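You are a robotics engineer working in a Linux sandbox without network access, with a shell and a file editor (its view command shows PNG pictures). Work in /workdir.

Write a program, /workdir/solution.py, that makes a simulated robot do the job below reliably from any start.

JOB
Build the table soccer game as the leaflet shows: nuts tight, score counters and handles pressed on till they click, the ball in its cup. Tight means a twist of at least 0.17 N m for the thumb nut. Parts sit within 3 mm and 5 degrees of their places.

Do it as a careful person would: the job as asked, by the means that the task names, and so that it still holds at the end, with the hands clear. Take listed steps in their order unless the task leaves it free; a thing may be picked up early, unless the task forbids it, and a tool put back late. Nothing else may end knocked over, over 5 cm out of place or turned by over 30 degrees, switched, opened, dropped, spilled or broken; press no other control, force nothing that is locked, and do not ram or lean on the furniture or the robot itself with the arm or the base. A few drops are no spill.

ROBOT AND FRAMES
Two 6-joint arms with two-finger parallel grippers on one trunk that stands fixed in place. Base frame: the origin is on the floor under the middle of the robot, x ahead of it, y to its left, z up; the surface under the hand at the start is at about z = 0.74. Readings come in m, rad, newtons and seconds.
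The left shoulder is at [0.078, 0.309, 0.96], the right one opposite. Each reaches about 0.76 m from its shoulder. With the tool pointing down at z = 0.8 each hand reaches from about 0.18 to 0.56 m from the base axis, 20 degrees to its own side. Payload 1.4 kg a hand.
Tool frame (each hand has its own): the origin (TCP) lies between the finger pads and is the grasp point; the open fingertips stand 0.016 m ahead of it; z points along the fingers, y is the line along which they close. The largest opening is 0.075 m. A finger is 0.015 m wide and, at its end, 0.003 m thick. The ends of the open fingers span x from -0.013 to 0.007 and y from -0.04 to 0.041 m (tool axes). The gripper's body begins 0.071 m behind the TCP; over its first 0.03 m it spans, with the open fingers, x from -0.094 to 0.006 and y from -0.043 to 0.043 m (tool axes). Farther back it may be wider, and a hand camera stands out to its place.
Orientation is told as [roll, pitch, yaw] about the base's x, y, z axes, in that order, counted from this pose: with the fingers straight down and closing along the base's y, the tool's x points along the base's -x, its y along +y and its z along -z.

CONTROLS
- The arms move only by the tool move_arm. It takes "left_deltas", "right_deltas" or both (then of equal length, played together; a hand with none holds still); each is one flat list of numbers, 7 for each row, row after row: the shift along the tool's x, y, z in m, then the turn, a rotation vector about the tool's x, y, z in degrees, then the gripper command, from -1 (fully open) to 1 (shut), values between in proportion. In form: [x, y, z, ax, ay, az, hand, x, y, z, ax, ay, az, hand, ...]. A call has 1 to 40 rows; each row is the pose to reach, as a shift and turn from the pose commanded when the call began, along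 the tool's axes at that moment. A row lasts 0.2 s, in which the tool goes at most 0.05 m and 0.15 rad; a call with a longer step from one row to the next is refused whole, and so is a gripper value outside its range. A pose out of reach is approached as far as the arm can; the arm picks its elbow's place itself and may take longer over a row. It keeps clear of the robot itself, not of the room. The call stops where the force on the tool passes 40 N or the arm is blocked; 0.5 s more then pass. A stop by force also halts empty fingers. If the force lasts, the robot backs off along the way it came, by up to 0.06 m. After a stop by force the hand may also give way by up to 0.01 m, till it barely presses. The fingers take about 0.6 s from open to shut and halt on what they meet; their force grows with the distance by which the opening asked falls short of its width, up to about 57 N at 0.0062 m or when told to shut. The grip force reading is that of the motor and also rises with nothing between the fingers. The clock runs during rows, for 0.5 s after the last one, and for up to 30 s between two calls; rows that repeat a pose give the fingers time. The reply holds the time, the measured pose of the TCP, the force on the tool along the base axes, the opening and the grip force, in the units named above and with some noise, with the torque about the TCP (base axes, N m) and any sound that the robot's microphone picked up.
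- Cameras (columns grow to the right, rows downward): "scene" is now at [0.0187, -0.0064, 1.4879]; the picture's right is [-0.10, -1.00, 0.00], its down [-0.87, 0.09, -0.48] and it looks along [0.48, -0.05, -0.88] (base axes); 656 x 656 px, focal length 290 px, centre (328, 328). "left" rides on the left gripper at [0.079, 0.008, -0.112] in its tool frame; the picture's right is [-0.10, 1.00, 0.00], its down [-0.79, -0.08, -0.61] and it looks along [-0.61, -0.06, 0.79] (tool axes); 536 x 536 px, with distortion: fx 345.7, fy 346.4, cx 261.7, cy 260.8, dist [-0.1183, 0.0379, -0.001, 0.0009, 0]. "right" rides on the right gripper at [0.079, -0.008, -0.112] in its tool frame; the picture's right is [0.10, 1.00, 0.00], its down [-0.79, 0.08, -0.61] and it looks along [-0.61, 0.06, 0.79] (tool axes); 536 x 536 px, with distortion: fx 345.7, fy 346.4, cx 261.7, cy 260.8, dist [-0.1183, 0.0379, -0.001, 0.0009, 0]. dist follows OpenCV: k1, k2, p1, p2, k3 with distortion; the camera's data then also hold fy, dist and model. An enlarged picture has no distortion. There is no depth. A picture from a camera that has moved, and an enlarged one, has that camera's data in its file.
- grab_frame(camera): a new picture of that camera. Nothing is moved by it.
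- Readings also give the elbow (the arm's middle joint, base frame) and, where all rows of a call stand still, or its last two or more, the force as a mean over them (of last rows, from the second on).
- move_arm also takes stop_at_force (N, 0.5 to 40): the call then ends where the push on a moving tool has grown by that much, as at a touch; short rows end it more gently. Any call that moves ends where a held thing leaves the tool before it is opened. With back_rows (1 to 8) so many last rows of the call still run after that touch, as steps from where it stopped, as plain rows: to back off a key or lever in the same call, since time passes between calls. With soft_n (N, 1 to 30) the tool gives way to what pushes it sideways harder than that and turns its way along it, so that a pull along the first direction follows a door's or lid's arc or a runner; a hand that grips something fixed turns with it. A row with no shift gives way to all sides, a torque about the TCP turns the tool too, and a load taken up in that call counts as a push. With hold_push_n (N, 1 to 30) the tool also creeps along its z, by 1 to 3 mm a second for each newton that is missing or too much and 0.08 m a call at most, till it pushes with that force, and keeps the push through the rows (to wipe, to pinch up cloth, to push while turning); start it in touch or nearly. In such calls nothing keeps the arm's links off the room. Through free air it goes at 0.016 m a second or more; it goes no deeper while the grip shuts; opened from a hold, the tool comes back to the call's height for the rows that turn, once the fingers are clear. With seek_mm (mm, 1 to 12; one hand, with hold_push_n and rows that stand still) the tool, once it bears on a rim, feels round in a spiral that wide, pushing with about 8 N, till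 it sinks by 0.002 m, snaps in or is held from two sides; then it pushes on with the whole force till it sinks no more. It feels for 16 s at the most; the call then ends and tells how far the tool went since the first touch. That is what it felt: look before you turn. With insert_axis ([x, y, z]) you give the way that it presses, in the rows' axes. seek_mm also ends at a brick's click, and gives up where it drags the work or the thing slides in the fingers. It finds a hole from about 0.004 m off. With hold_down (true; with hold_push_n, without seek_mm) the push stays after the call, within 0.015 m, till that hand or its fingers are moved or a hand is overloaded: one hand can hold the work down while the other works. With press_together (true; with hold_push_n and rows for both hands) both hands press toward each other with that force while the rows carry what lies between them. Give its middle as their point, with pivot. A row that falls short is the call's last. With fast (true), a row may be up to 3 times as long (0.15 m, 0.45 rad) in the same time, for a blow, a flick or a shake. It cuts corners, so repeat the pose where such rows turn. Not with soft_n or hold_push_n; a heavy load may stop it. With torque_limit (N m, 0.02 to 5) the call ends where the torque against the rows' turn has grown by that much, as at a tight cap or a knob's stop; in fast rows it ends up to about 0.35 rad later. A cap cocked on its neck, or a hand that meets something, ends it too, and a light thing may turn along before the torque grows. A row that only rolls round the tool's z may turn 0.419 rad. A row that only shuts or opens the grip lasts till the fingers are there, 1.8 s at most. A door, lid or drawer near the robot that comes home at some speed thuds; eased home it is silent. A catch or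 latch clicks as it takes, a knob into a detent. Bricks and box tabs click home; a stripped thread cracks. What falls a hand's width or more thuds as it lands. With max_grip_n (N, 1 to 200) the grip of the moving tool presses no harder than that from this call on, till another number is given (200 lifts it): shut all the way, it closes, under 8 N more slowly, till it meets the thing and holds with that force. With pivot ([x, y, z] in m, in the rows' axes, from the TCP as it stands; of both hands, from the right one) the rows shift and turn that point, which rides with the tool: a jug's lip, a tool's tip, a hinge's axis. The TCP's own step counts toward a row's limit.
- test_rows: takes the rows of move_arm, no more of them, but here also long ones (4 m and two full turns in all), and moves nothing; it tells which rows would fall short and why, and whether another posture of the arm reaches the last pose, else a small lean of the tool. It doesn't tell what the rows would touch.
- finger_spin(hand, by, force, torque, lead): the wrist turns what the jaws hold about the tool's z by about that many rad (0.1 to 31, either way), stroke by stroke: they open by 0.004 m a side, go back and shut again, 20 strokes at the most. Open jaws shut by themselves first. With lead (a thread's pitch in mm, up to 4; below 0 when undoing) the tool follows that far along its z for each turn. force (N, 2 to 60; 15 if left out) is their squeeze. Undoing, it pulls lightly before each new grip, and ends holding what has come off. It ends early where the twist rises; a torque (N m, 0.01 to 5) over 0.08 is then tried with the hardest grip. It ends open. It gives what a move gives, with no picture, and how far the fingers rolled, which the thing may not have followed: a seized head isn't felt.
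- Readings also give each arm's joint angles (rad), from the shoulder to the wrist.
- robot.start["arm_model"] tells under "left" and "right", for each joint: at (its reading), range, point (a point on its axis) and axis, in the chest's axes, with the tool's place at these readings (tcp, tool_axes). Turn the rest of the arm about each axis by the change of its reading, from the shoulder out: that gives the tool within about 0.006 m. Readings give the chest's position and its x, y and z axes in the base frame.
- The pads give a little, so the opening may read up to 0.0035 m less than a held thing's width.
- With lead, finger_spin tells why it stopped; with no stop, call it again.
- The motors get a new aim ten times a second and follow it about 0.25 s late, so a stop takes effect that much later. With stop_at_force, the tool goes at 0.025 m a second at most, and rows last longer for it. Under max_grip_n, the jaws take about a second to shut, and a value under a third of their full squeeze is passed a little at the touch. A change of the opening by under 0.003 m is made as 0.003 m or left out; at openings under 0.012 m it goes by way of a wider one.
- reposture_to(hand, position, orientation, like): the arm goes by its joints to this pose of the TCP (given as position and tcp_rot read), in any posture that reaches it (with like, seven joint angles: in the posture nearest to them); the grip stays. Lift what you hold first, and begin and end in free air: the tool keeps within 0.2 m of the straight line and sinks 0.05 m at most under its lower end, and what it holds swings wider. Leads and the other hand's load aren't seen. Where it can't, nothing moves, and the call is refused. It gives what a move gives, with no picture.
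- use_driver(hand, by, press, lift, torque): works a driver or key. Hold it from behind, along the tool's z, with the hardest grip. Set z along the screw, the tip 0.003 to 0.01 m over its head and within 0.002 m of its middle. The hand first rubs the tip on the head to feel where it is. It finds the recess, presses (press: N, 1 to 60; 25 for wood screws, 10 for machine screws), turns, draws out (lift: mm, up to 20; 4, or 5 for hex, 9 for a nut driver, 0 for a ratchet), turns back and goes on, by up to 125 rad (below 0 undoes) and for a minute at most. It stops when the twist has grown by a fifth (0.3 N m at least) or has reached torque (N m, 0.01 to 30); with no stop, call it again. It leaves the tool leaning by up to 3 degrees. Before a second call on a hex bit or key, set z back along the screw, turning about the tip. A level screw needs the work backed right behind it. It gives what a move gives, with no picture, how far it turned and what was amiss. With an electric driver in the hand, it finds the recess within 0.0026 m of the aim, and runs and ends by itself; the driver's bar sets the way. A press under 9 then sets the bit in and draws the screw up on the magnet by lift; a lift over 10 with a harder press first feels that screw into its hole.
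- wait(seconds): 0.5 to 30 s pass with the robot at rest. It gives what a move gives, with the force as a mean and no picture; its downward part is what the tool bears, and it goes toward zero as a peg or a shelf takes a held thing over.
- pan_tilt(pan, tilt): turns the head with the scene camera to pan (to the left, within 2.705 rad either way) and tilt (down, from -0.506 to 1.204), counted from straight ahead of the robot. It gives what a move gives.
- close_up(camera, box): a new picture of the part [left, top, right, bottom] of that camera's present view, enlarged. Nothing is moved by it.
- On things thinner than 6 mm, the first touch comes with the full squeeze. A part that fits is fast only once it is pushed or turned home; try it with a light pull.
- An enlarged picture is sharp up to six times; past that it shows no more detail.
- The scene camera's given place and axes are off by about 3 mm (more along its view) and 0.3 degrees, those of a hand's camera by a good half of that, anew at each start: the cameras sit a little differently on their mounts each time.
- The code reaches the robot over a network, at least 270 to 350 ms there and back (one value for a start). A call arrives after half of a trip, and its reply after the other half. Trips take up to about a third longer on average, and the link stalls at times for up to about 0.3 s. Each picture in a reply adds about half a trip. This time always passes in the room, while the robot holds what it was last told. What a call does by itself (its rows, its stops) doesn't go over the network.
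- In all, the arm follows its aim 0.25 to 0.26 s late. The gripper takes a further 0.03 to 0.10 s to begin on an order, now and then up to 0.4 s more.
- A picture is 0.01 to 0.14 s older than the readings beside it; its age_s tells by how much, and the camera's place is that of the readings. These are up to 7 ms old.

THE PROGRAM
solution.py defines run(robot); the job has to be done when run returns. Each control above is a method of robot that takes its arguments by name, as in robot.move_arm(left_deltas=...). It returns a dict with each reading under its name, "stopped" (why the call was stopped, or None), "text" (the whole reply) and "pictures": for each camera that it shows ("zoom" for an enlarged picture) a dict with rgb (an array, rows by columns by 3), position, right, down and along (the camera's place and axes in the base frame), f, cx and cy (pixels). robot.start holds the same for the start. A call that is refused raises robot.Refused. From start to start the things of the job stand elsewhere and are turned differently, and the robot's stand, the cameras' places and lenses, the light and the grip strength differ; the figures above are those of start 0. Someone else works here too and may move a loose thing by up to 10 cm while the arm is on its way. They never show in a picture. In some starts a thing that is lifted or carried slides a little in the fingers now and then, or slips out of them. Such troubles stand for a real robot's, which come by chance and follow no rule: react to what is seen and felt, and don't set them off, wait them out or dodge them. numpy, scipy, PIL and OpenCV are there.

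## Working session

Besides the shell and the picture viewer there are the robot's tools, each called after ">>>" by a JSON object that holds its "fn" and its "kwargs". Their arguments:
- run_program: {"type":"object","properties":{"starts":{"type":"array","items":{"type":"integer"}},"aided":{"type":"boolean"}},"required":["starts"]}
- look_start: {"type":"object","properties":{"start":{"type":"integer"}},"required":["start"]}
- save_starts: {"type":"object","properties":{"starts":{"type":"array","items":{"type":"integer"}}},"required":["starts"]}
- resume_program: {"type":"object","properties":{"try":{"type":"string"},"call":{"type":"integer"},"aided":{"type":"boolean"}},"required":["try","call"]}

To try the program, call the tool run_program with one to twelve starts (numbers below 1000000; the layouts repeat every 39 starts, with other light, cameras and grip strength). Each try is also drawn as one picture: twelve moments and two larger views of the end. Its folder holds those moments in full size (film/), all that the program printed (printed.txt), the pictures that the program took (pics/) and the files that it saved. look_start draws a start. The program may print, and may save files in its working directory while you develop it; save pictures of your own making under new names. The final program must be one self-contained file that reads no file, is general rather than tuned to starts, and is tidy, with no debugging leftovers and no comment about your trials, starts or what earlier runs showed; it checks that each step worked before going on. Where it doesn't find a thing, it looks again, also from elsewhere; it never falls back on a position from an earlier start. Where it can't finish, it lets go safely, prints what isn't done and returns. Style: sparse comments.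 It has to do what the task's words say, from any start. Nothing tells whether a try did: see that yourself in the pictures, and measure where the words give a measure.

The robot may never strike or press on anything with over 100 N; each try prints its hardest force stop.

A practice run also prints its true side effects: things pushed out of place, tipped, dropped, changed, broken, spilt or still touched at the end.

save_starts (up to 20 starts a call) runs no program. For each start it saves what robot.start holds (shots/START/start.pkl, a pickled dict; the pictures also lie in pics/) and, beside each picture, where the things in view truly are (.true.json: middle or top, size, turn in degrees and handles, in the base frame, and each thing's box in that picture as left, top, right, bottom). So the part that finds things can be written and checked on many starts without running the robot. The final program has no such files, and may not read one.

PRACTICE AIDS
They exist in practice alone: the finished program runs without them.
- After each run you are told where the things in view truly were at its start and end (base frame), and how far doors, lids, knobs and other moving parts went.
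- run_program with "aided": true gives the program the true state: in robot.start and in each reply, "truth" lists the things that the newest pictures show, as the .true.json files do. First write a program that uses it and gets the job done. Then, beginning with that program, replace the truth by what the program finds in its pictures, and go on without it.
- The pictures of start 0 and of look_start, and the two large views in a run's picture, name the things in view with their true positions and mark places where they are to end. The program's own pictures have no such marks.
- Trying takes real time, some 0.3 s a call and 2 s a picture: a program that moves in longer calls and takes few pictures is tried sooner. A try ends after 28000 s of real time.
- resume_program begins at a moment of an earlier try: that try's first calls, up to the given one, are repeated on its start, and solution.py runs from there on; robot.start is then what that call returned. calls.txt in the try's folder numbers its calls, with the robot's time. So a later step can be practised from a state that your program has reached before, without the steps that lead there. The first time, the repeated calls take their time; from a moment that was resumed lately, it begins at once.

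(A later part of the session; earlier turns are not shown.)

```bash
cd /workdir; cat src/c_parts.py src/c_tints.py src/c_types.py
```

```text
@functools.lru_cache(None)
def hand_at(width, camera=True):
    """Fingers, gripper body and camera in the tool's frame, at this opening."""
    solids = [box(-96, 6, -45, 45, -100, -62), box(-78, -10, -34, 34, -240, -100)]
    solids += [box(-10, 98, -24, 24, -134, -98)] * camera
    for s in (1, -1):
        def ring(z, x0, x1, thick):
            inner, outer = s * width / 2, s * (width / 2 + thick)
            return [(x0, inner, z), (x1, inner, z), (x1, outer, z), (x0, outer, z)]
        solids += [[ring(16, -12, 2, 3), ring(-25, -52, 4, 16)],
                   [ring(-25, -52, 4, 16), ring(-48, -96, 5, 26), ring(-71, -96, 6, 26)]]
    return Body(solids, step=10)


def sphere(r, at, sides=16):
    return lathe([(r * np.sin(a), r * np.cos(a)) for a in np.linspace(-1.35, 1.35, sides // 2)], at, sides=sides)


def slotted_wall(span, slots, bottom, top):
    cuts = [-span] + [x + e * 3.8 for x in slots for e in (-1, 1)] + [span]
    return [box(-span, span, 83, 95, 0, bottom)] + [box(a, b, 83, 95, bottom, top) for a, b in zip(cuts[::2], cuts[1::2])]


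def mirrored(solids, *axes):
    for axis in axes:
        solids = solids + [np.asarray(s) * (1 - 2 * np.eye(3)[axis]) for s in solids]
    return solids


FEET = 4
SLOTS = (-100, -34, 34, 100)
CUP = (-163.8, -68)
MEN = {2: (-28, 28), 3: (-46, 0, 46)}


def case_body():
    z = 10.2
    solids = [box(-150, 150, -83, 83, 0, 10), lathe([(28, 12.8), (35.7, 12.8)], (*CUP, 0))]
    solids += mirrored(slotted_wall(150, SLOTS, 47, 54), 1)
    solids += mirrored([box(150, 172.5, -40, 40, 0, 10), box(172.5, 175.5, -40, 40, 0, 17.5)], 0)
    solids += mirrored([box(138, 150, 31, 83, 0, 54), lathe([(54, 3), (76.5, 3), (78, 2)], (132, 89, 0), sides=12),
                        lathe([(54, 2.3), (62, 1.5)], (144, 42, 0), sides=12)], 0, 1)
    marks = circle(7.9, (*CUP, 35.7))
    stripes = outline((132, 76.7, z), (-132, 76.7, z), (-132, -76.7, z), (132, -76.7, z), (132, 76.7, z))
    stripes += [((0, -76.7, z), (0, 76.7, z))] + circle(24.4, (0, 0, z), sides=48)
    for s in (1, -1):
        stripes += outline((s * 132, 39.5, z), (s * 99.9, 39.5, z), (s * 99.9, -39.5, z), (s * 132, -39.5, z))
        marks += [((s * 138, -83, z), (s * 138, 83, z)), ((-138, s * 83, z), (138, s * 83, z))]
    feet = box(-100, 100, -60, 60, 0, FEET)
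    return Body([s + Z * FEET for s in solids] + [feet], marks + Z * FEET, stripes + Z * FEET)


def goal_body():
    solids = [box(12, 15, -27.2, 27.2, 0, 40), box(-15, 12, -27.2, 27.2, 37, 40), box(-15, -12, -27.2, 27.2, 30, 37)]
    solids += mirrored([box(-15, 15, 27.2, 30, 0, 40), box(-2, 1.2, 30, 36, 0, 40)], 1)
    net = outline(*[(x, y, 40.2) for x, y in ((-9.6, 22.8), (9.6, 22.8), (9.6, -22.8), (-9.6, -22.8), (-9.6, 22.8))])
    return Body([s - [0, 0, 20] for s in solids], np.array(net) - [0, 0, 20], step=3)


def rod_solids(men):
    """The coloured solids and the others; the bare end points along y."""
    painted = [lathe([(-122, 4), (-113, 4)], axis=1, sides=12)]
    plain = [lathe([(-113, 3), (149.5, 3)], axis=1, sides=12)] + mirrored([lathe([(63, 6), (69, 6)], axis=1, sides=12)], 1)
    for y in MEN[men]:
        painted += [box(-4.9, 4.9, y - 7.3, y + 7.3, -11.7, 6.9), sphere(5, (0, y, 13), 10),
                    box(-3.7, 3.7, y - 5.6, y + 5.6, -35.6, -30)]
        plain += [box(-3.8, 3.8, y - 5.5, y + 5.5, -30, -11.7)]
    return painted, plain


def counter_solids():
    painted = [box(-6.9, 6.9, -49.9, 49.9, 0, 9.8)] + mirrored([box(-4.7, 4.7, 31.3, 35.4, 9.8, 24)], 1)
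    beads = [lathe([(-3, 4.6), (-1.5, 5.9), (1.5, 5.9), (3, 4.6)], (0, 7.5 * i, 17.5), 1, 10) for i in range(-2, 3)]
    return painted + beads[::2], beads[1::2]
# ---------------------------------------------------------------- colours, each from 0 to 1

WOOD = np.float32([170, 141, 109])


def above(x, level, soft):
    return np.clip((x - level) / soft + 0.5, 0, 1)


def below(x, level, soft):
    return above(level, x, soft)


def ratios(c):
    r, g, b = np.moveaxis(np.float32(c) + 6, -1, 0)
    return np.log(r / g), np.log(g / b), np.maximum(np.maximum(r, g), b) - 6


def green(c):
    rg, gb, light = ratios(c)
    return below(rg, -0.2, 0.1) * above(gb, 0.1, 0.1) * above(light, 35, 10)


def red(c):
    rg, gb, light = ratios(c)
    return above(rg, 0.65, 0.2) * above(rg - 2 * gb, 0.2, 0.2) * above(light, 55, 20)


def blue(c):
    rg, gb, light = ratios(c)
    return below(rg + gb, -0.4, 0.2) * below(gb, -0.2, 0.1) * above(light, 45, 20)


def dark(c):
    rg, gb, light = ratios(c)
    grey = below(np.abs(rg + gb), 0.3, 0.15) * below(np.abs(rg), 0.2, 0.1)
    return np.maximum(grey * below(light, 120, 30), below(light, 40, 16) * below(np.abs(rg), 0.3, 0.1))


def white(c):
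    rg, gb, light = ratios(c)
    return above(light, 115, 40) * below(np.abs(rg + gb), 0.26, 0.12) * below(np.abs(rg), 0.17, 0.08)


def brown(c):
    rg, gb, light = ratios(c)
    return above(rg - gb, 0.03, 0.07) * above(rg, 0.18, 0.08) * below(rg, 0.7, 0.2) * below(light, 148, 24)


def orange(c):
    rg, gb, light = ratios(c)
    return above(gb, 0.65, 0.25) * above(rg, 0.2, 0.1) * above(light, 120, 40)


def wood(c):
    rg, gb, light = ratios(c)
    hue = below(np.abs(rg - 0.17), 0.2, 0.05) * below(np.abs(gb - 0.24), 0.23, 0.05) * above(gb - rg, -0.06, 0.04)
    return hue * above(light, 85, 20)


def bare(raw, levelled):
    (rg, gb, light), (raw_rg, raw_gb, raw_light) = ratios(levelled), ratios(raw)
    return (np.abs(rg - 0.2) < 0.1) & (np.abs(gb - 0.28) < 0.15) & (light > 115) & (raw_rg + raw_gb > 0.23) & (raw_light > 90)




# ---------------------------------------------------------------- kinds of things

CELL, CORNER, GRID = 0.0025, np.array([0.1, -0.7]), (300, 570)
CELLS = np.stack(np.meshgrid(*map(np.arange, GRID), indexing="ij"), -1) * CELL + CORNER
GROUND = np.dstack([CELLS, np.full(GRID, TABLE)])
HALF = {axis: turn(np.pi * v) for axis, v in zip("xyz", (X, Y, Z))}


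TILTS = (-45, -35, -25, -15, -7, 0, 7, 15, 22, 28, 33)


def grasps(point, across, width, bite=4.0, cost=0.0, down=-Z, tilts=TILTS):
    """Tool poses in a body's frame that pinch it at a point, leaning away from the camera by each tilt."""
    found = []
    for y, tilt in itertools.product((across, -across), rad(tilts)):
        R = np.transpose([np.cross(y, down), y, down]) @ turn(Y * tilt)
        tip = np.array([-5 - 7 * np.clip(tilt / 0.5, -1, 1), 0, 16])
        sink = bite - (7 - abs(tip[0] + 5)) * abs(np.sin(tilt))
        found.append((frame((np.array(point) + down * sink - R @ tip) * MM, R), width * MM, cost))
    return found


def all_round(width, bite):
    return [g for a in range(0, 180, 15) for g in grasps((0, 0, 0), turn(Z * rad(a))[:, 0], width, bite)]


class Kind:
    """A body, its coloured patches, the ways it can lie and be gripped, and the turns that leave it the same."""

    def __init__(self, name, body, patches, rests=((0, 0, 0),), twins=(), yaws=24, grips=(), squeeze=30, poises=((0, 0, 0),)):
        self.name, self.body, self.yaws, self.squeeze = name, body, yaws, squeeze
        self.patches = [(tint, body.solids if solids is None else [s * MM for s in solids]) for tint, solids in patches]
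        self.tint = self.patches[0][0] if patches[0][1] is None else None
        self.paint = body if self.tint else Body(patches[0][1], step=100)
        mixes = [np.random.default_rng(0).dirichlet(np.full(s.size // 3, 6 / s.size), 200 // len(self.patches[0][1]))
                 @ s.reshape(-1, 3) for s in self.patches[0][1]]
        self.dots = np.concatenate(mixes)
        self.twins = [np.eye(4)] + [frame(R=R) for R in twins]
        self.rests, self.poises = ([frame(Z * -(body.corners @ turn(rad(w))[2]).min(), turn(rad(w))) for w in turns]
                                   for turns in (rests, poises))
        self.radius = norm(body.corners, axis=1).max()
        grips = [g for g in grips if hand_at(round(g[1] / MM) + 1).distance(put(inv(g[0]), body.p)).min() > 0]
        self.grasps, self.widths, self.costs = (np.array([g[i] for g in grips]) for i in range(3))

    def settled(self, T):
        """The nearest pose in which it lies on the table."""
        rest = max((rest @ S for rest in self.rests for S in self.twins), key=lambda rest: rest[2, :3] @ T[2, :3])
        R = T[:3, :3] @ rest[:3, :3].T
        return flat(*T[:2, 3], np.arctan2(R[1, 0] - R[0, 1], R[0, 0] + R[1, 1])) @ rest

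    def headings(self, rest):
        up = self.rests[rest][2, :3]
        repeats = sum(np.allclose(S[:3, :3] @ up, up) for S in self.twins)
        return np.arange(max(self.yaws // repeats, 1)) * 2 * np.pi / self.yaws

    @functools.lru_cache(600)
    def stencils(self, rest, yaw):
        """For each colour: its height, and weights that favour it on the body and not beside it."""
        T, half, result = flat(0, 0, yaw, 0) @ self.rests[rest], int(self.radius / CELL) + 5, []
        for tint, solids in self.patches:
            mask, solids = np.zeros((2 * half + 1,) * 2, np.uint8), [put(T, s.reshape(-1, 3)) for s in solids]
            for s in solids:
                cv2.fillConvexPoly(mask, cv2.convexHull(np.int32((s[:, 1::-1] / CELL + half) * 8)), 1, shift=3)
            band = cv2.dilate(mask, np.ones((7, 7))) - cv2.dilate(mask, np.ones((3, 3)))
            level = 0.75 * np.median([s[:, 2].max() for s in solids]) + 0.25 * min(s[:, 2].min() for s in solids)
            result.append((tint, round(level / 0.005) * 0.005, np.float32(mask / mask.sum() - 0.8 * band / band.sum()) / len(self.patches)))
        return result


def rod_kind(team, men):
    painted, plain = rod_solids(men)
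    grips = [g for y in MEN[men] for g in grasps((0, y, 0), X, 10, 4, abs(y - 10) / 100)]
    grips += [g for y in np.convolve(MEN[men], [0.5, 0.5], "valid") for down in (X, -X) for g in grasps((0, y, 0), Z, 6, 3.5, 0.5, down)]
    return Kind(f"{team.__name__} {'attack' if men == 3 else 'defense'} rod", Body(painted + plain),
                [(team, painted)], [(0, 86, 0), (0, -86, 0), (0, 0, 0)], yaws=120, grips=grips)


def counter_kind(team):
    painted, plain = counter_solids()
    grips = grasps((0, 0, 6), X, 13.8, 3.5)
    grips += [g for y in (-33, 0, 33) for g in grasps((0, y, 11.8), Z, 23.7, 4, abs(y) / 100, X)]
    for T, width, cost in grasps((0, 0, 0), Y, 70.8, 0, 1.5, X, (-45, -38, -30, 30, 38, 45)):
        tips = put(T, np.array([(-12, 0, 16), (2, 0, 16)]) * MM)
        if T[2, 2] < 0:
            grips.append((shifted(T, [4 * MM - tips[:, 0].max(), 0, 12.5 * MM - tips[:, 2].min()]), width, cost))
    body = Body(painted + plain, [e for y in (42, -42) for z in (-0.1, 9.9) for e in circle(3.1, (0, y, z))], step=3)
    return Kind(f"{team.__name__} score counter", body, [(team, painted)], [(0, 90, 0), (0, 0, 0)], [HALF["z"]], 48, grips, 50,
                [(0, lean, 0) for lean in (0, 90, 12, 20, 27)])


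def rack_kinds():
    walls = mirrored(slotted_wall(90, RACKED, 42, 49), 1) + mirrored([box(31, 40, -83, 83, 0, 7)], 0)
    rods = [[[s + [x, 0, 45] for s in group] for group in rod_solids(men)] for x, men in zip(RACKED, (3, 2, 2, 3))]
    full = Body(walls + [s for rod in rods for group in rod for s in group], step=5)
    patches = [(blue, rods[0][0] + rods[1][0]), (red, rods[2][0] + rods[3][0])]
    return Kind("rack", Body(walls), patches), Kind("rack", full, patches, yaws=60)


RACKED = (-67.5, -22.5, 22.5, 67.5)
SPUN = [turn(Z * rad(a)) for a in range(15, 360, 15)]
RACK, FULL_RACK = rack_kinds()
PITCH = [box(-98, 98, -42, 42, 14.1, 14.4)] + mirrored([box(-138, 138, 42, 83, 14.1, 14.4)], 1)
CASE = Kind("case", case_body(), [(green, PITCH), (red, [box(-132, -100, -39, 39, 13, 14)]),
                                  (blue, [box(100, 132, -39, 39, 13, 14)])], yaws=60, squeeze=57,
            grips=[g for x, y, z in itertools.product((-67, 0, 67), (-89, 89), (34, 52))
                   for g in grasps((x, y, z), Y, 15, 8, abs(x) / 200 + (z - 34) / 30, tilts=TILTS[2:-2])])
GOAL = Kind("goal", goal_body(), [(white, None)], [(0, 0, 0), (0, 90, 0), (0, -90, 0), (180, 0, 0)],
            grips=grasps((0, 0, 12), X, 30, 6), squeeze=20)
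RODS = [rod_kind(blue, 3), rod_kind(blue, 2), rod_kind(red, 2), rod_kind(red, 3)]
RAIL = Kind("side rail", Body([box(-150, 150, -9, 9, -6, 6)],
                              [e for x in (132, -132) for z in (6.05, -6.05) for e in circle(3.7, (x, 0, z))]),
            [(brown, None)], twins=HALF.values(), yaws=90, squeeze=57,
            grips=[g for x in (-105, -70, -35, 0, 35, 70, 105) for g in grasps((x, 0, 0), Y, 18, 4, (x / 100) ** 2)])
NUT = Kind("thumb nut", Body([lathe([(-6, 11.6), (-5, 12.3), (4.5, 12.3), (6, 11)], sides=24)],
                             circle(3.35, (0, 0, 6.05)) + circle(3.35, (0, 0, -6.05)), step=2),
           [(dark, None)], twins=SPUN, yaws=1, grips=all_round(24.6, 3.5))
RING = Kind("ring", Body([lathe([(-5, 16.5), (5, 16.5)], sides=24)], circle(8, (0, 0, 5.05)), step=2), [(dark, None)], yaws=1)
HANDLE = Kind("handle", Body([lathe([(-31, 8.6), (-27.7, 10.84), (27.7, 10.84), (31, 8.6)], axis=1, sides=8)],
                             circle(3.1, (0, -31.05, 0), 1), step=2),
              [(dark, None)], squeeze=57, grips=grasps((0, 0, 0), X, 20, 7) + grasps((0, 0, 0), Y, 62, 7, 0.6))
COUNTERS = [counter_kind(red), counter_kind(blue)]
BALL = Kind("ball", Body([sphere(11.1, (0, 0, 0), 24)], step=2), [(orange, None)], twins=SPUN, yaws=1,
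            grips=all_round(22, 5), squeeze=15)
LOOSE = {GOAL: 2, RAIL: 2, HANDLE: 4, NUT: 4, RING: 1, BALL: 1, COUNTERS[0]: 1, COUNTERS[1]: 1}
```

```bash
cd /workdir; cat src/d_fit.py src/e_arm.py
```

```text
# ---------------------------------------------------------------- fitting models to pictures

class View:
    """A picture without distortion, its camera's pose and what hides things in it.

    Its colours are scaled so that the table, seen between the known things, has one shade all over.
    """

    def __init__(self, picture, pose, screens, known, table, shade):
        self.f = picture["f"]
        self.centre = np.array([picture["cx"], picture["cy"]]) - 0.5
        self.size = np.array(picture["rgb"].shape[1::-1])
        self.pose = pose
        self.screens = [(body, inv(pose) @ T, grow) for body, T, grow in screens]
        self.open = ~self.shadow(screens)
        image = cv2.GaussianBlur(picture["rgb"].astype(np.float32), (0, 0), 0.7)
        small, free = (cv2.resize(np.float32(a), None, fx=1 / 8, fy=1 / 8, interpolation=cv2.INTER_AREA)
                       for a in (image, self.open & ~self.shadow(known)))
        uv = np.dstack(np.meshgrid(*map(np.arange, free.shape[::-1]))) * 8 + 3.5
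        likely = weight = (wood(small) * (free > 0.99) * table[cells(self.on_level(uv, TABLE))])[..., None]
        blur = min(0.005 * self.f / max(pose[2, 3] - TABLE, 0.1), 25)
        for _ in range(3):
            ground = cv2.GaussianBlur(small * weight, (0, 0), blur) + 0.005 * shade
            ground /= cv2.GaussianBlur(weight, (0, 0), blur)[..., None] + 0.005
            weight = likely * np.exp(-np.sum((np.log((small + 6) / (ground + 6)) / 0.2) ** 2, 2, keepdims=True))
        self.shade = np.float32((np.sum(small * weight, (0, 1)) + 2000 * shade) / (weight.sum() + 2000))
        self.image = np.uint8(np.clip(image * cv2.resize(WOOD / ground, tuple(self.size)) + 0.5, 0, 255))
        self.bare = bare(image, self.image)

    def pixels(self, P):
        q = put(inv(self.pose), P)
        return q[..., :2] / np.maximum(q[..., 2:], 1e-3) * self.f + self.centre

    def rays(self, uv):
        d = (np.asarray(uv, float) - self.centre) / self.f
        return np.concatenate([d, np.ones_like(d[..., :1])], -1) @ self.pose[:3, :3].T

    def on_level(self, uv, z):
        d, eye = self.rays(uv), self.pose[:3, 3]
        return eye + d * ((z - eye[2]) / np.minimum(d[..., 2:], -1e-3))

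    def shows(self, P, others=(), border=3):
        uv = self.pixels(P)
        ok = np.all((uv > border) & (uv < self.size - 1 - border), 1)
        for body, T, grow in [*((body, self.pose @ T, grow) for body, T, grow in self.screens), *others]:
            Ti = inv(T)
            if ok.any():
                ok[ok] = ~body.hides(put(Ti, P[ok]), put(Ti, self.pose[:3, 3]), grow)
        return ok

    def sample(self, uv):
        grid = np.float32(uv).reshape(len(uv), -1, 2)
        out = cv2.remap(self.image, grid, None, cv2.INTER_LINEAR, borderMode=cv2.BORDER_REPLICATE)
        return np.float32(out).reshape(uv.shape[:-1] + (-1,))

    def likeness(self, kind, T, others):
        """How much of what can be seen of a thing's main patch has its colour, and how much of it can be seen."""
        P = put(T, kind.dots)
        shown = self.shows(P, others + [(kind.body, T, 0)] * (kind is CASE))
        return (kind.patches[0][0](self.sample(self.pixels(P)))[shown].sum() + 5) / (shown.sum() + 10), shown.mean()

    def shadow(self, bodies):
        """Which pixels are covered by these bodies, each grown by its margin."""
        mask = np.zeros(self.size[::-1], np.uint8)
        for body, T, grow in bodies:
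            for solid in body.solids:
                q = put(inv(self.pose) @ T, solid.reshape(-1, 3))
                if q[:, 2].max() > 0.02:
                    uv = np.clip(q[:, :2] / np.maximum(q[:, 2:], 0.02) * self.f + self.centre, -3000, 3000)
                    hull = cv2.convexHull(np.int32(uv * 8))
                    cv2.fillConvexPoly(mask, hull, 1, shift=3)
                    if grow > 0:
                        width = 2 * grow * self.f / max(q[:, 2].mean(), 0.05)
                        cv2.polylines(mask, [hull], True, 1, int(width) + 1, shift=3)
        return mask > 0

    def from_above(self, values, level):
        """Pixel values laid out on the table's grid, as if they lay at this height."""
        lens = np.array([[self.f, 0, self.centre[0]], [0, self.f, self.centre[1]], [0, 0, 1]])
        grid = np.array([[0, CELL, CORNER[0]], [CELL, 0, CORNER[1]], [0, 0, TABLE + level], [0, 0, 1]])
        H = lens @ inv(self.pose)[:3] @ grid
        return cv2.warpPerspective(np.float32(values), H, GRID[::-1], flags=cv2.INTER_LINEAR | cv2.WARP_INVERSE_MAP)

    def sharpness(self, P):
        """How well points on the table show: about 1 from straight above at 0.3 m, 0 if behind or far."""
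        d = np.float32(P - self.pose[:3, 3])
        far = norm(d, axis=-1)
        return (d @ self.pose[:3, 2] > 0.03) * (d[..., 2] / far) ** 2 * (0.3 / np.maximum(far, 0.2)) ** 2 * (far < 0.65)


def edge_samples(view, body, T, others):
    """Visible edge samples: index, pixel, outward normal, outline flag, pixels per step of the body."""
    i, rim = body.seen(put(inv(T), view.pose[:3, 3]))
    ok = view.shows(put(T, body.p[i]), others)
    i, rim = i[ok], rim[ok]
    C = inv(view.pose) @ T
    q, d = put(C, body.p[i]), body.dir[i] @ C[:3, :3].T
    along = d[:, :2] - q[:, :2] / q[:, 2:] * d[:, 2:]
    n = unit(along)[:, ::-1] * [1, -1]
    g = np.c_[n, -np.sum(n * q[:, :2], 1) / q[:, 2]] * (view.f / q[:, 2:]) @ C[:3, :3]
    side = np.where(np.sum(g * (body.n1[i] + body.n2[i]), 1) < 0, -1, 1)[:, None]
    n, g = n * side, g * side
    span = norm(along, axis=1) * body.length[i] * view.f / q[:, 2]
    uv = q[:, :2] / q[:, 2:] * view.f + view.centre
    return i, uv, n, rim, np.c_[g, np.cross(body.p[i], g)], np.minimum(span / 6, 1)


def edge_candidates(view, uv, n, stripe, rim, reach, tint, trust):
    """The likeliest edge places along each normal, and their strengths from 0 to 1."""
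    s = np.arange(-reach - 4, reach + 5)
    grid = uv[:, None, None] + s[:, None, None] * n[:, None, None] + \
        np.array([-1.5, 0, 1.5])[:, None] * (n[:, ::-1] * [1, -1])[:, None, None]
    patch = view.sample(grid)
    line = patch.mean(2)
    across = norm(patch[:, 4:-4, 2] - patch[:, 4:-4, 0], axis=-1) / 1.5
    strength = norm(line[:, 5:-3] - line[:, 3:-5], axis=-1)
    if stripe.any():
        pale = line[stripe].min(2)
        strength[stripe] = 1.5 * (2 * pale[:, 4:-4] - pale[:, 7:-1] - pale[:, 1:-7]
                                  - np.abs(pale[:, 7:-1] - pale[:, 1:-7]) * 0.7)
    mid, before, after = strength[:, 1:-1], strength[:, :-2], strength[:, 2:]
    place = s[5:-5] + np.clip(0.5 * (before - after) / np.minimum(before + after - 2 * mid, -1e-3), -0.5, 0.5)
    net = np.maximum(mid - across[:, 1:-1] - 5, 0) * ((mid >= before) & (mid > after))
    power = net / (net + 25)
    if tint is not None:
        own = tint(line)
        inner, outer = own[:, 3:-7], own[:, 7:-3]
        power *= np.where(rim[:, None], (trust + (1 - trust) * inner) * (1 - 0.7 * outer), 0.5 * np.maximum(inner, outer))
    best = np.argsort(-power, 1)[:, :5]
    return np.take_along_axis(place, best, 1), np.take_along_axis(power, best, 1)


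class Fit:
    def __init__(self, pose, score=0.0, count=0.0, spread=None):
        self.pose, self.score, self.count, self.shown = pose, score, count, 0.0
        self.spread = np.eye(6) if spread is None else spread


def loose(mm, degrees):
    """A covariance of shifts and turns about a body's own axes."""
    return np.diag(np.r_[np.ones(3) * mm * MM, rad(np.ones(3) * degrees)] ** 2 + 1e-12)


def resting(T, mm, degrees, height=1.5, tilt=0.6):
    """The covariance of a body at T that may have slid and spun on the table."""
    R = np.kron(np.eye(2), T[:3, :3])
    return R.T @ loose([mm, mm, height], [tilt, tilt, degrees]) @ R


def fit(views, body, T0, spread, others=(), tint=None, trust=0.0, rounds=3):
    """The pose near T0 at which the body's edges best meet those in the pictures.

    With a tint, an outline that lacks it on its inner side counts only by the share given as trust.
    """
    root = np.linalg.cholesky(spread + 1e-14 * np.eye(6))
    rng = np.random.default_rng(1)
    z = np.zeros(6)
    for k in range(rounds):
        T, found = nudge(T0, root @ z), []
        for view in views:
            i, uv, n, rim, J, weight = edge_samples(view, body, T, others)
            if len(i) < 6:
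                continue
            J = J @ root
            reach = int(np.clip(2.5 * np.percentile(norm(J, axis=1), 80) + 3, 6, 48)) if k == 0 else 7
            weight = weight * np.where(body.kind[i] == 2, 2, 1)
            found.append((J, weight, *edge_candidates(view, uv, n, body.kind[i] == 2, rim, reach, tint, trust)))
        if not found:
            return Fit(T0, spread=spread)
        J, weight, place, power = (np.concatenate(a) for a in zip(*found))
        place = place + (J @ z)[:, None]

        def match(zs, blur):
            d = place - (zs @ J.T)[..., None]
            return power * np.exp(-0.5 * (d / blur) ** 2), d

        def merit(zs, blur):
            return match(zs, blur)[0].max(-1) @ weight - 0.5 * np.sum(zs ** 2, -1)

        def settle(z, blurs):
            for blur in blurs:
                like, d = match(z, blur)
                like = like / (like.sum(1, keepdims=True) + 0.15) * (weight * 0.5 / blur ** 2)[:, None]
                H = J.T @ (J * like.sum(1)[:, None]) + np.eye(6)
                z = z + np.linalg.solve(H, J.T @ np.sum(like * d, 1) - z)
            return z, H

        if k == 0:
            wide = np.clip(np.median(norm(J, axis=1)) / 3, 1.5, 5)
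            zs = np.r_[[z], rng.normal(size=(250, 6)) * 1.1]
            zs = np.r_[[z], zs[np.argsort(-merit(zs, wide))[:5]]]
            zs = np.array([settle(s, np.geomspace(wide, 1, 9))[0] for s in zs])
            z = zs[np.argmax(merit(zs, 1.2))]
        z, H = settle(z, (1.5, 1.0, 0.8, 0.7, 0.7))
    hit = np.minimum(match(z, 1.2)[0].max(1) / 0.4, 1)
    return Fit(nudge(T0, root @ z), hit @ weight / weight.sum(), hit @ weight, root @ np.linalg.inv(H) @ root.T)


# ---------------------------------------------------------------- moving an arm

STIFFNESS = np.array([80.0, 80.0, 80.0, 10.0, 10.0, 10.0])
FRICTION = rad([[0.28, 0.6, 0.55, 0.3, 0.3, 0.3], [-0.28, -0.9, -0.6, -0.4, -0.3, -0.3]])
SAG = rad([0, 0.05, 0.05, 0.38, 0.38, 0.38])
USUAL = np.r_[np.zeros(13), rad(-0.85), -0.002, -0.002]
RUN_UP = rad([0.7, 1.0, 1.0, 1.0, 1.0, 1.0])
OPEN = 0.075
PAD = np.array([-0.005, 0, 0.012])
HULL = np.array([(x * MM, s * y * MM, z * MM, 1) for x, y, z in ((-5, 43, 16), (4, 55, -25), (-52, 55, -25), (5, 60, -50),
                                                                 (-100, 55, -50), (-90, 35, -130), (95, 20, -105)) for s in (1, -1)])
LIMB = Body([box(-45, 300, -50, 50, -50, 80)], step=100)


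class Trouble(Exception):
    pass


def drive(aims, **options):
    """Plays joint commands on one or both arms. False if the move was cut short."""
    for i in range(0, len(next(iter(aims.values()))), 40):
        rows = {arm.side + "_deltas": arm.rows(path[i:i + 40]) for arm, path in aims.items()}
        robot = next(iter(aims)).robot
        try:
            reply = robot.move_arm(**rows, **options)
        except robot.Refused as refusal:
            raise Trouble(f"a move was refused: {refusal}")
        short = "out of reach" in reply["text"]
        for arm, path in aims.items():
            arm.read(reply)
            arm.aim = path[i:i + 40][-1]
            if reply["stopped"] or short:
                arm.aim, arm.exact = arm.q, False
        if reply["stopped"] or short:
            return False
    return True


def camera_pose(picture):
    u, _, v = np.linalg.svd(np.array([picture["right"], picture["down"], picture["along"]]).T)
    return frame(picture["position"], u @ v)


def roomy(side, T):
    """Whether the hand and its camera keep away from the plate and the column that carry the arm."""
    P = T[..., :3, :] @ HULL.T
    plate = P[..., 0, :] + 3 * np.maximum(P[..., 2, :] - 0.88, 0)
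    return (plate.min(-1) > 0.184) & (norm(P[..., :2, -2:].mean(-1) - BASE[side][:2], axis=-1) > 0.105)


class Arm:
    """One arm. Poses are true ones; q holds joint readings, and aim the joint angles last commanded.

    errors: six joint offsets, the camera's shift and turn, the base's tilt and height, the wrist's offset.
    """

    def __init__(self, robot, side):
        self.robot, self.side = robot, side
        self.errors = USUAL
        self.friction = FRICTION.copy()
        self.opening, self.shade, self.clicks = OPEN, WOOD, 0
        self.lens = robot.start["pictures"][side]
        self.read(robot.start)
        self.aim, self.exact = self.q, False
        self.mount = inv(links(side, self.q)[2]) @ camera_pose(self.lens)

    def read(self, reply):
        R = Rotation.from_euler("xyz", reply[self.side + "_tcp_rot"]).as_matrix() @ DOWN
        self.q = joints(self.side, frame(reply[self.side + "_position"], R))
        self.width = reply[self.side + "_grip_width"]
        self.reply = reply
        self.clicks += any(sound in str(reply.get("heard")) for sound in ("snap", "click"))

    def bend(self, q):
        return self.errors[:6] + SAG * weight_torques(*links(self.side, q))

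    @property
    def footing(self):
        return frame(BASE[self.side] + Z * self.errors[14], turn([*self.errors[12:14], 0])) @ frame(-BASE[self.side])

    def pose_at(self, q):
        axes, _, T = links(self.side, q + self.bend(q))
        return self.footing @ shifted(T, axes[4] * self.errors[15])

    def reading_for(self, T):
        T = inv(self.footing) @ T
        axes = links(self.side, joints(self.side, T))[0]
        q = joints(self.side, shifted(T, -axes[4] * self.errors[15]))
        return q - self.bend(q - self.errors[:6])

    def slack(self, T):
        """How far the nearest joint stays from its limit, in rad."""
        q = joints(self.side, inv(self.footing) @ T)
        straight = q[..., 2] - BEND - max(self.errors[2], 0)
        q = q - self.errors[:6]
        room = np.minimum(q - LOW, HIGH - q)
        room[..., 2] = np.minimum(0.4 * (straight - 0.4), HIGH[2] - q[..., 2])
        return room.min(-1)

    @property
    def pose(self):
        return self.pose_at(self.q)

    @property
    def eye(self):
        return nudge(self.mount, self.errors[6:12])

    @property
    def hand(self):
        return hand_at(round(self.width / MM))

    def paced(self, path, pace=1.0):
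        """Rows along a joint path that start and end gently."""
        path = [q for a, b in zip(path, path[1:]) for q in np.linspace(a, b, int(np.abs(b - a).max() / 0.2) + 1, False)] + [path[-1]]
        poses = [links(self.side, q)[2] for q in path]
        steps = np.array([gap(a, b) for a, b in zip(poses, poses[1:])])
        cost = np.max([norm(steps[:, :3], axis=1) / 0.04, norm(steps[:, 3:], axis=1) / 0.115,
                       np.abs(np.diff(path, axis=0)).max(1) / 0.16], 0)
        s = np.r_[0, np.cumsum(cost / pace + 1e-9)]
        for n in itertools.count(2):
            speed = np.minimum(1, np.minimum(np.arange(1, n + 1) * 0.45, (np.arange(n, 0, -1) - 0.55) * 0.4))
            if speed.sum() >= s[-1]:
                at = np.cumsum(speed) * s[-1] / speed.sum()
                return list(np.array([np.interp(at, s, joint) for joint in np.transpose(path)]).T)

    def line(self, A, B, pace=1.0):
        step = np.r_[B[:3, 3] - A[:3, 3], rotvec(A[:3, :3].T @ B[:3, :3])]
        n = 2 + int(norm(step[:3]) / 0.02 + norm(step[3:]) / 0.1)
        return self.paced([self.reading_for(frame(A[:3, 3] + t * step[:3], A[:3, :3] @ turn(t * step[3:])))
                           for t in np.linspace(0, 1, n)], pace)

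    def leading(self, path):
        """Commands that run ahead of a path by what friction holds each joint back."""
        last, ahead, aims = self.q, np.clip(self.aim - self.q, *self.friction[::-1] * 1.3), []
        for q in path:
            moving = np.abs(q - last) > rad(0.04)
            ahead = np.where(moving, np.where(q > last, *self.friction), ahead)
            last = np.where(moving, q, last)
            aims.append(last + ahead)
        return aims

    def rows(self, aims):
        start = links(self.side, self.aim)[2]
        steps = np.array([gap(start, links(self.side, q)[2]) for q in aims])
        grip = np.full(len(aims), np.clip(1 - 2 * self.opening / OPEN, -1, 1))
        return np.c_[steps[:, :3], np.degrees(steps[:, 3:]), grip].ravel().tolist()

    def send(self, aims, **options):
        return drive({self: aims}, **options)

    def anchor(self):
        """Makes the commanded pose known again after a move that was cut short."""
        T = links(self.side, self.q)[2]
        try:
            reply = self.robot.reposture_to(
                hand=self.side, position=T[:3, 3].tolist(), like=self.reply[self.side + "_joint angles"],
                orientation=Rotation.from_matrix(T[:3, :3] @ DOWN).as_euler("xyz").tolist())
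        except self.robot.Refused:
            return
        self.aim, self.exact = self.q, True
        self.read(reply)

    def effort(self, q, force):
        """How far the commands must lie beyond a posture for the fingertips to exert this force."""
        axes, at, T = links(self.side, q + self.bend(q))
        return np.sum(np.cross(put(T, PAD) - at, force) * axes, 1) / STIFFNESS

    def strength(self, T, way):
        """The hardest push along a way whose commands stay within what the arm accepts."""
        q = self.reading_for(T)
        start, effort = links(self.side, q)[2], self.effort(q, way)
        lag = gap(start, links(self.side, q + effort)[2])
        for force in min(0.096 / norm(lag[:3]), 0.38 / norm(lag[3:]), 40) * np.array([1, 0.85, 0.7, 0.5]):
            aim = q + effort * force
            if min((aim - LOW).min(), (HIGH - aim).min(), aim[2] - BEND - 0.1) > 0.02 and roomy(self.side, links(self.side, aim)[2]):
                return force
        return 0.0

    def follow(self, path, rest=1, free=True, **options):
        before = ([self.q] * 3 + path)[-4]
        aims = self.leading(path)
        done = self.send(aims + aims[-1:] * rest, **options)
        if done and free and rest:
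            slid = path[-1] - before
            for way, sign in enumerate((1, -1)):
                seen = (sign * slid > rad(0.15)) & (sign * slid < rad(2.5))
                lag = FRICTION[way] + np.clip(self.aim - self.q - FRICTION[way], -rad(0.6), rad(0.6))
                self.friction[way] += 0.3 * seen * (lag - self.friction[way])
        return done

    def ramp(self, aim, rows=3, **options):
        """Shifts the commands evenly, in at least so many rows."""
        rows = max(rows, int(np.abs(aim - self.aim).max() / 0.04) + 1)
        return self.send(list(np.linspace(self.aim, aim, rows + 1)[1:]), **options)

    def relax(self):
        self.ramp(self.q, 2)

    def glide(self, T, pace=1.0, **options):
        return self.follow(self.line(self.pose, T, pace), **options)

    def peck(self, T, way, depth=0.0, back=0.009):
        """Draws back and comes up to a pose along a line, and on by a depth. Every joint comes from the
        same side each time, so that friction repeats itself."""
        steps = np.r_[np.linspace(-back, -0.002, 6), np.arange(-0.0005, depth, 0.0015), depth]
        path = np.array([self.reading_for(shifted(T, way * s)) for s in steps])
        run = path[5] - path[0]
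        extra = np.where(run < -rad(0.1), -1, 1) * np.maximum(RUN_UP - np.abs(run), 0)
        path -= np.outer(np.clip(1 - np.arange(len(path)) / 5, 0, 1) ** 1.3, extra)
        clear = self.pose
        clear = shifted(clear, way * min((T[:3, 3] - clear[:3, 3]) @ way - back, 0))
        lead_in = self.paced([self.q, self.reading_for(clear), path[0]], 0.3)
        return self.follow(lead_in + list(path), 2, free=False)

    def grip(self, opening, **options):
        self.opening = opening
        return self.send([self.aim], **options)

    def shut(self, **options):
        """Closes the fingers, and waits till they stand still."""
        self.opening = 0
        self.send([(self.aim + self.q) / 2], **options)
        for _ in range(4):
            before = self.width
            self.send([self.aim])
            if before - self.width < MM:
                return

    def holding(self):
        self.shut()
        return self.width > 0.002

    def bear(self, path, force):
        """Commands that follow a path while the fingertips exert a force."""
        return [aim + self.effort(q, force) for aim, q in zip(self.leading(path), path)]

    def lifted(self, T, rise):
        """This pose raised, and drawn in or pushed out as far as the arm's reach and its column demand."""
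        T = shifted(T, Z * rise)
        for _ in range(25):
            q, outward = self.reading_for(T), unit((put(T, -HAND) - BASE[self.side]) * [1, 1, 0])
            if not roomy(self.side, T):
                T = shifted(T, (outward + X) * 0.002)
            elif q[2] - BEND < 0.42 or q[3] > HIGH[3] - 0.02:
                T = shifted(T, outward * -0.004)
            else:
                break
        return T

    def bulk(self):
        """The bodies that make up this arm where it stands."""
        axes, at, T = links(self.side, self.q + self.bend(self.q))
        limbs = [frame(a, np.transpose([unit(b - a), axes[1], np.cross(unit(b - a), axes[1])]))
                 for a, b in (at[1:3], at[2:4])]
        return [(self.hand, T, 8 * MM)] + [(LIMB, L, 8 * MM) for L in limbs]

    def snap(self, points=None, margin=12):
        """An enlarged picture that takes in these points, or the whole view."""
        lens, size = self.lens, len(self.lens["rgb"])
        middle, half = np.full(2, size / 2), size / 2
        if points is not None:
            q = put(inv(self.pose @ self.eye), points)
            xy = np.clip(q[:, :2] / np.maximum(q[:, 2:], 0.01), -1, 1)
            r2 = np.sum(xy ** 2, 1, keepdims=True)
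            uv = xy * (1 + lens["dist"][0] * r2 + lens["dist"][1] * r2 ** 2) * lens["f"] + [lens["cx"], lens["cy"]]
            low, high = np.clip(uv.min(0) - margin, 0, size), np.clip(uv.max(0) + margin, 0, size)
            half = max((high - low).max() / 2, size / 10)
            middle = np.clip((low + high) / 2, half, size - half)
        box = np.clip(np.r_[middle - half, middle + half], 0, size).round().tolist()
        picture = self.robot.close_up(camera=self.side, box=box)["pictures"]["zoom"]
        self.q = joints(self.side, camera_pose(picture) @ inv(self.mount))
        return picture

    def viewpoints(self, target, distance, slants=(0, 15, 30, 45, 55), yaws=range(-180, 180, 15)):
        """Tool poses from which the camera sees a point clear of the fingers, the handiest first."""
        ray = np.array([-np.sin(rad(18)), 0, np.cos(rad(18))])
        R = np.array([turn(Z * rad(yaw)) @ turn(Y * rad(18 - slant)) @ DOWN for slant in slants for yaw in yaws])
        T = np.tile(np.eye(4), (len(R), 1, 1))
        T[:, :3, :3], T[:, :3, 3] = R, target - R @ (ray * distance + self.mount[:3, 3])
        cost = norm((joints(self.side, T) - self.q) * [1.5, 1, 1, 1, 1, 1], axis=1)
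        cost += np.repeat(slants, len(yaws)) / 25
        T = T[np.argsort(cost)]
        return T[(self.slack(T) > 0.08) & roomy(self.side, T)]
```

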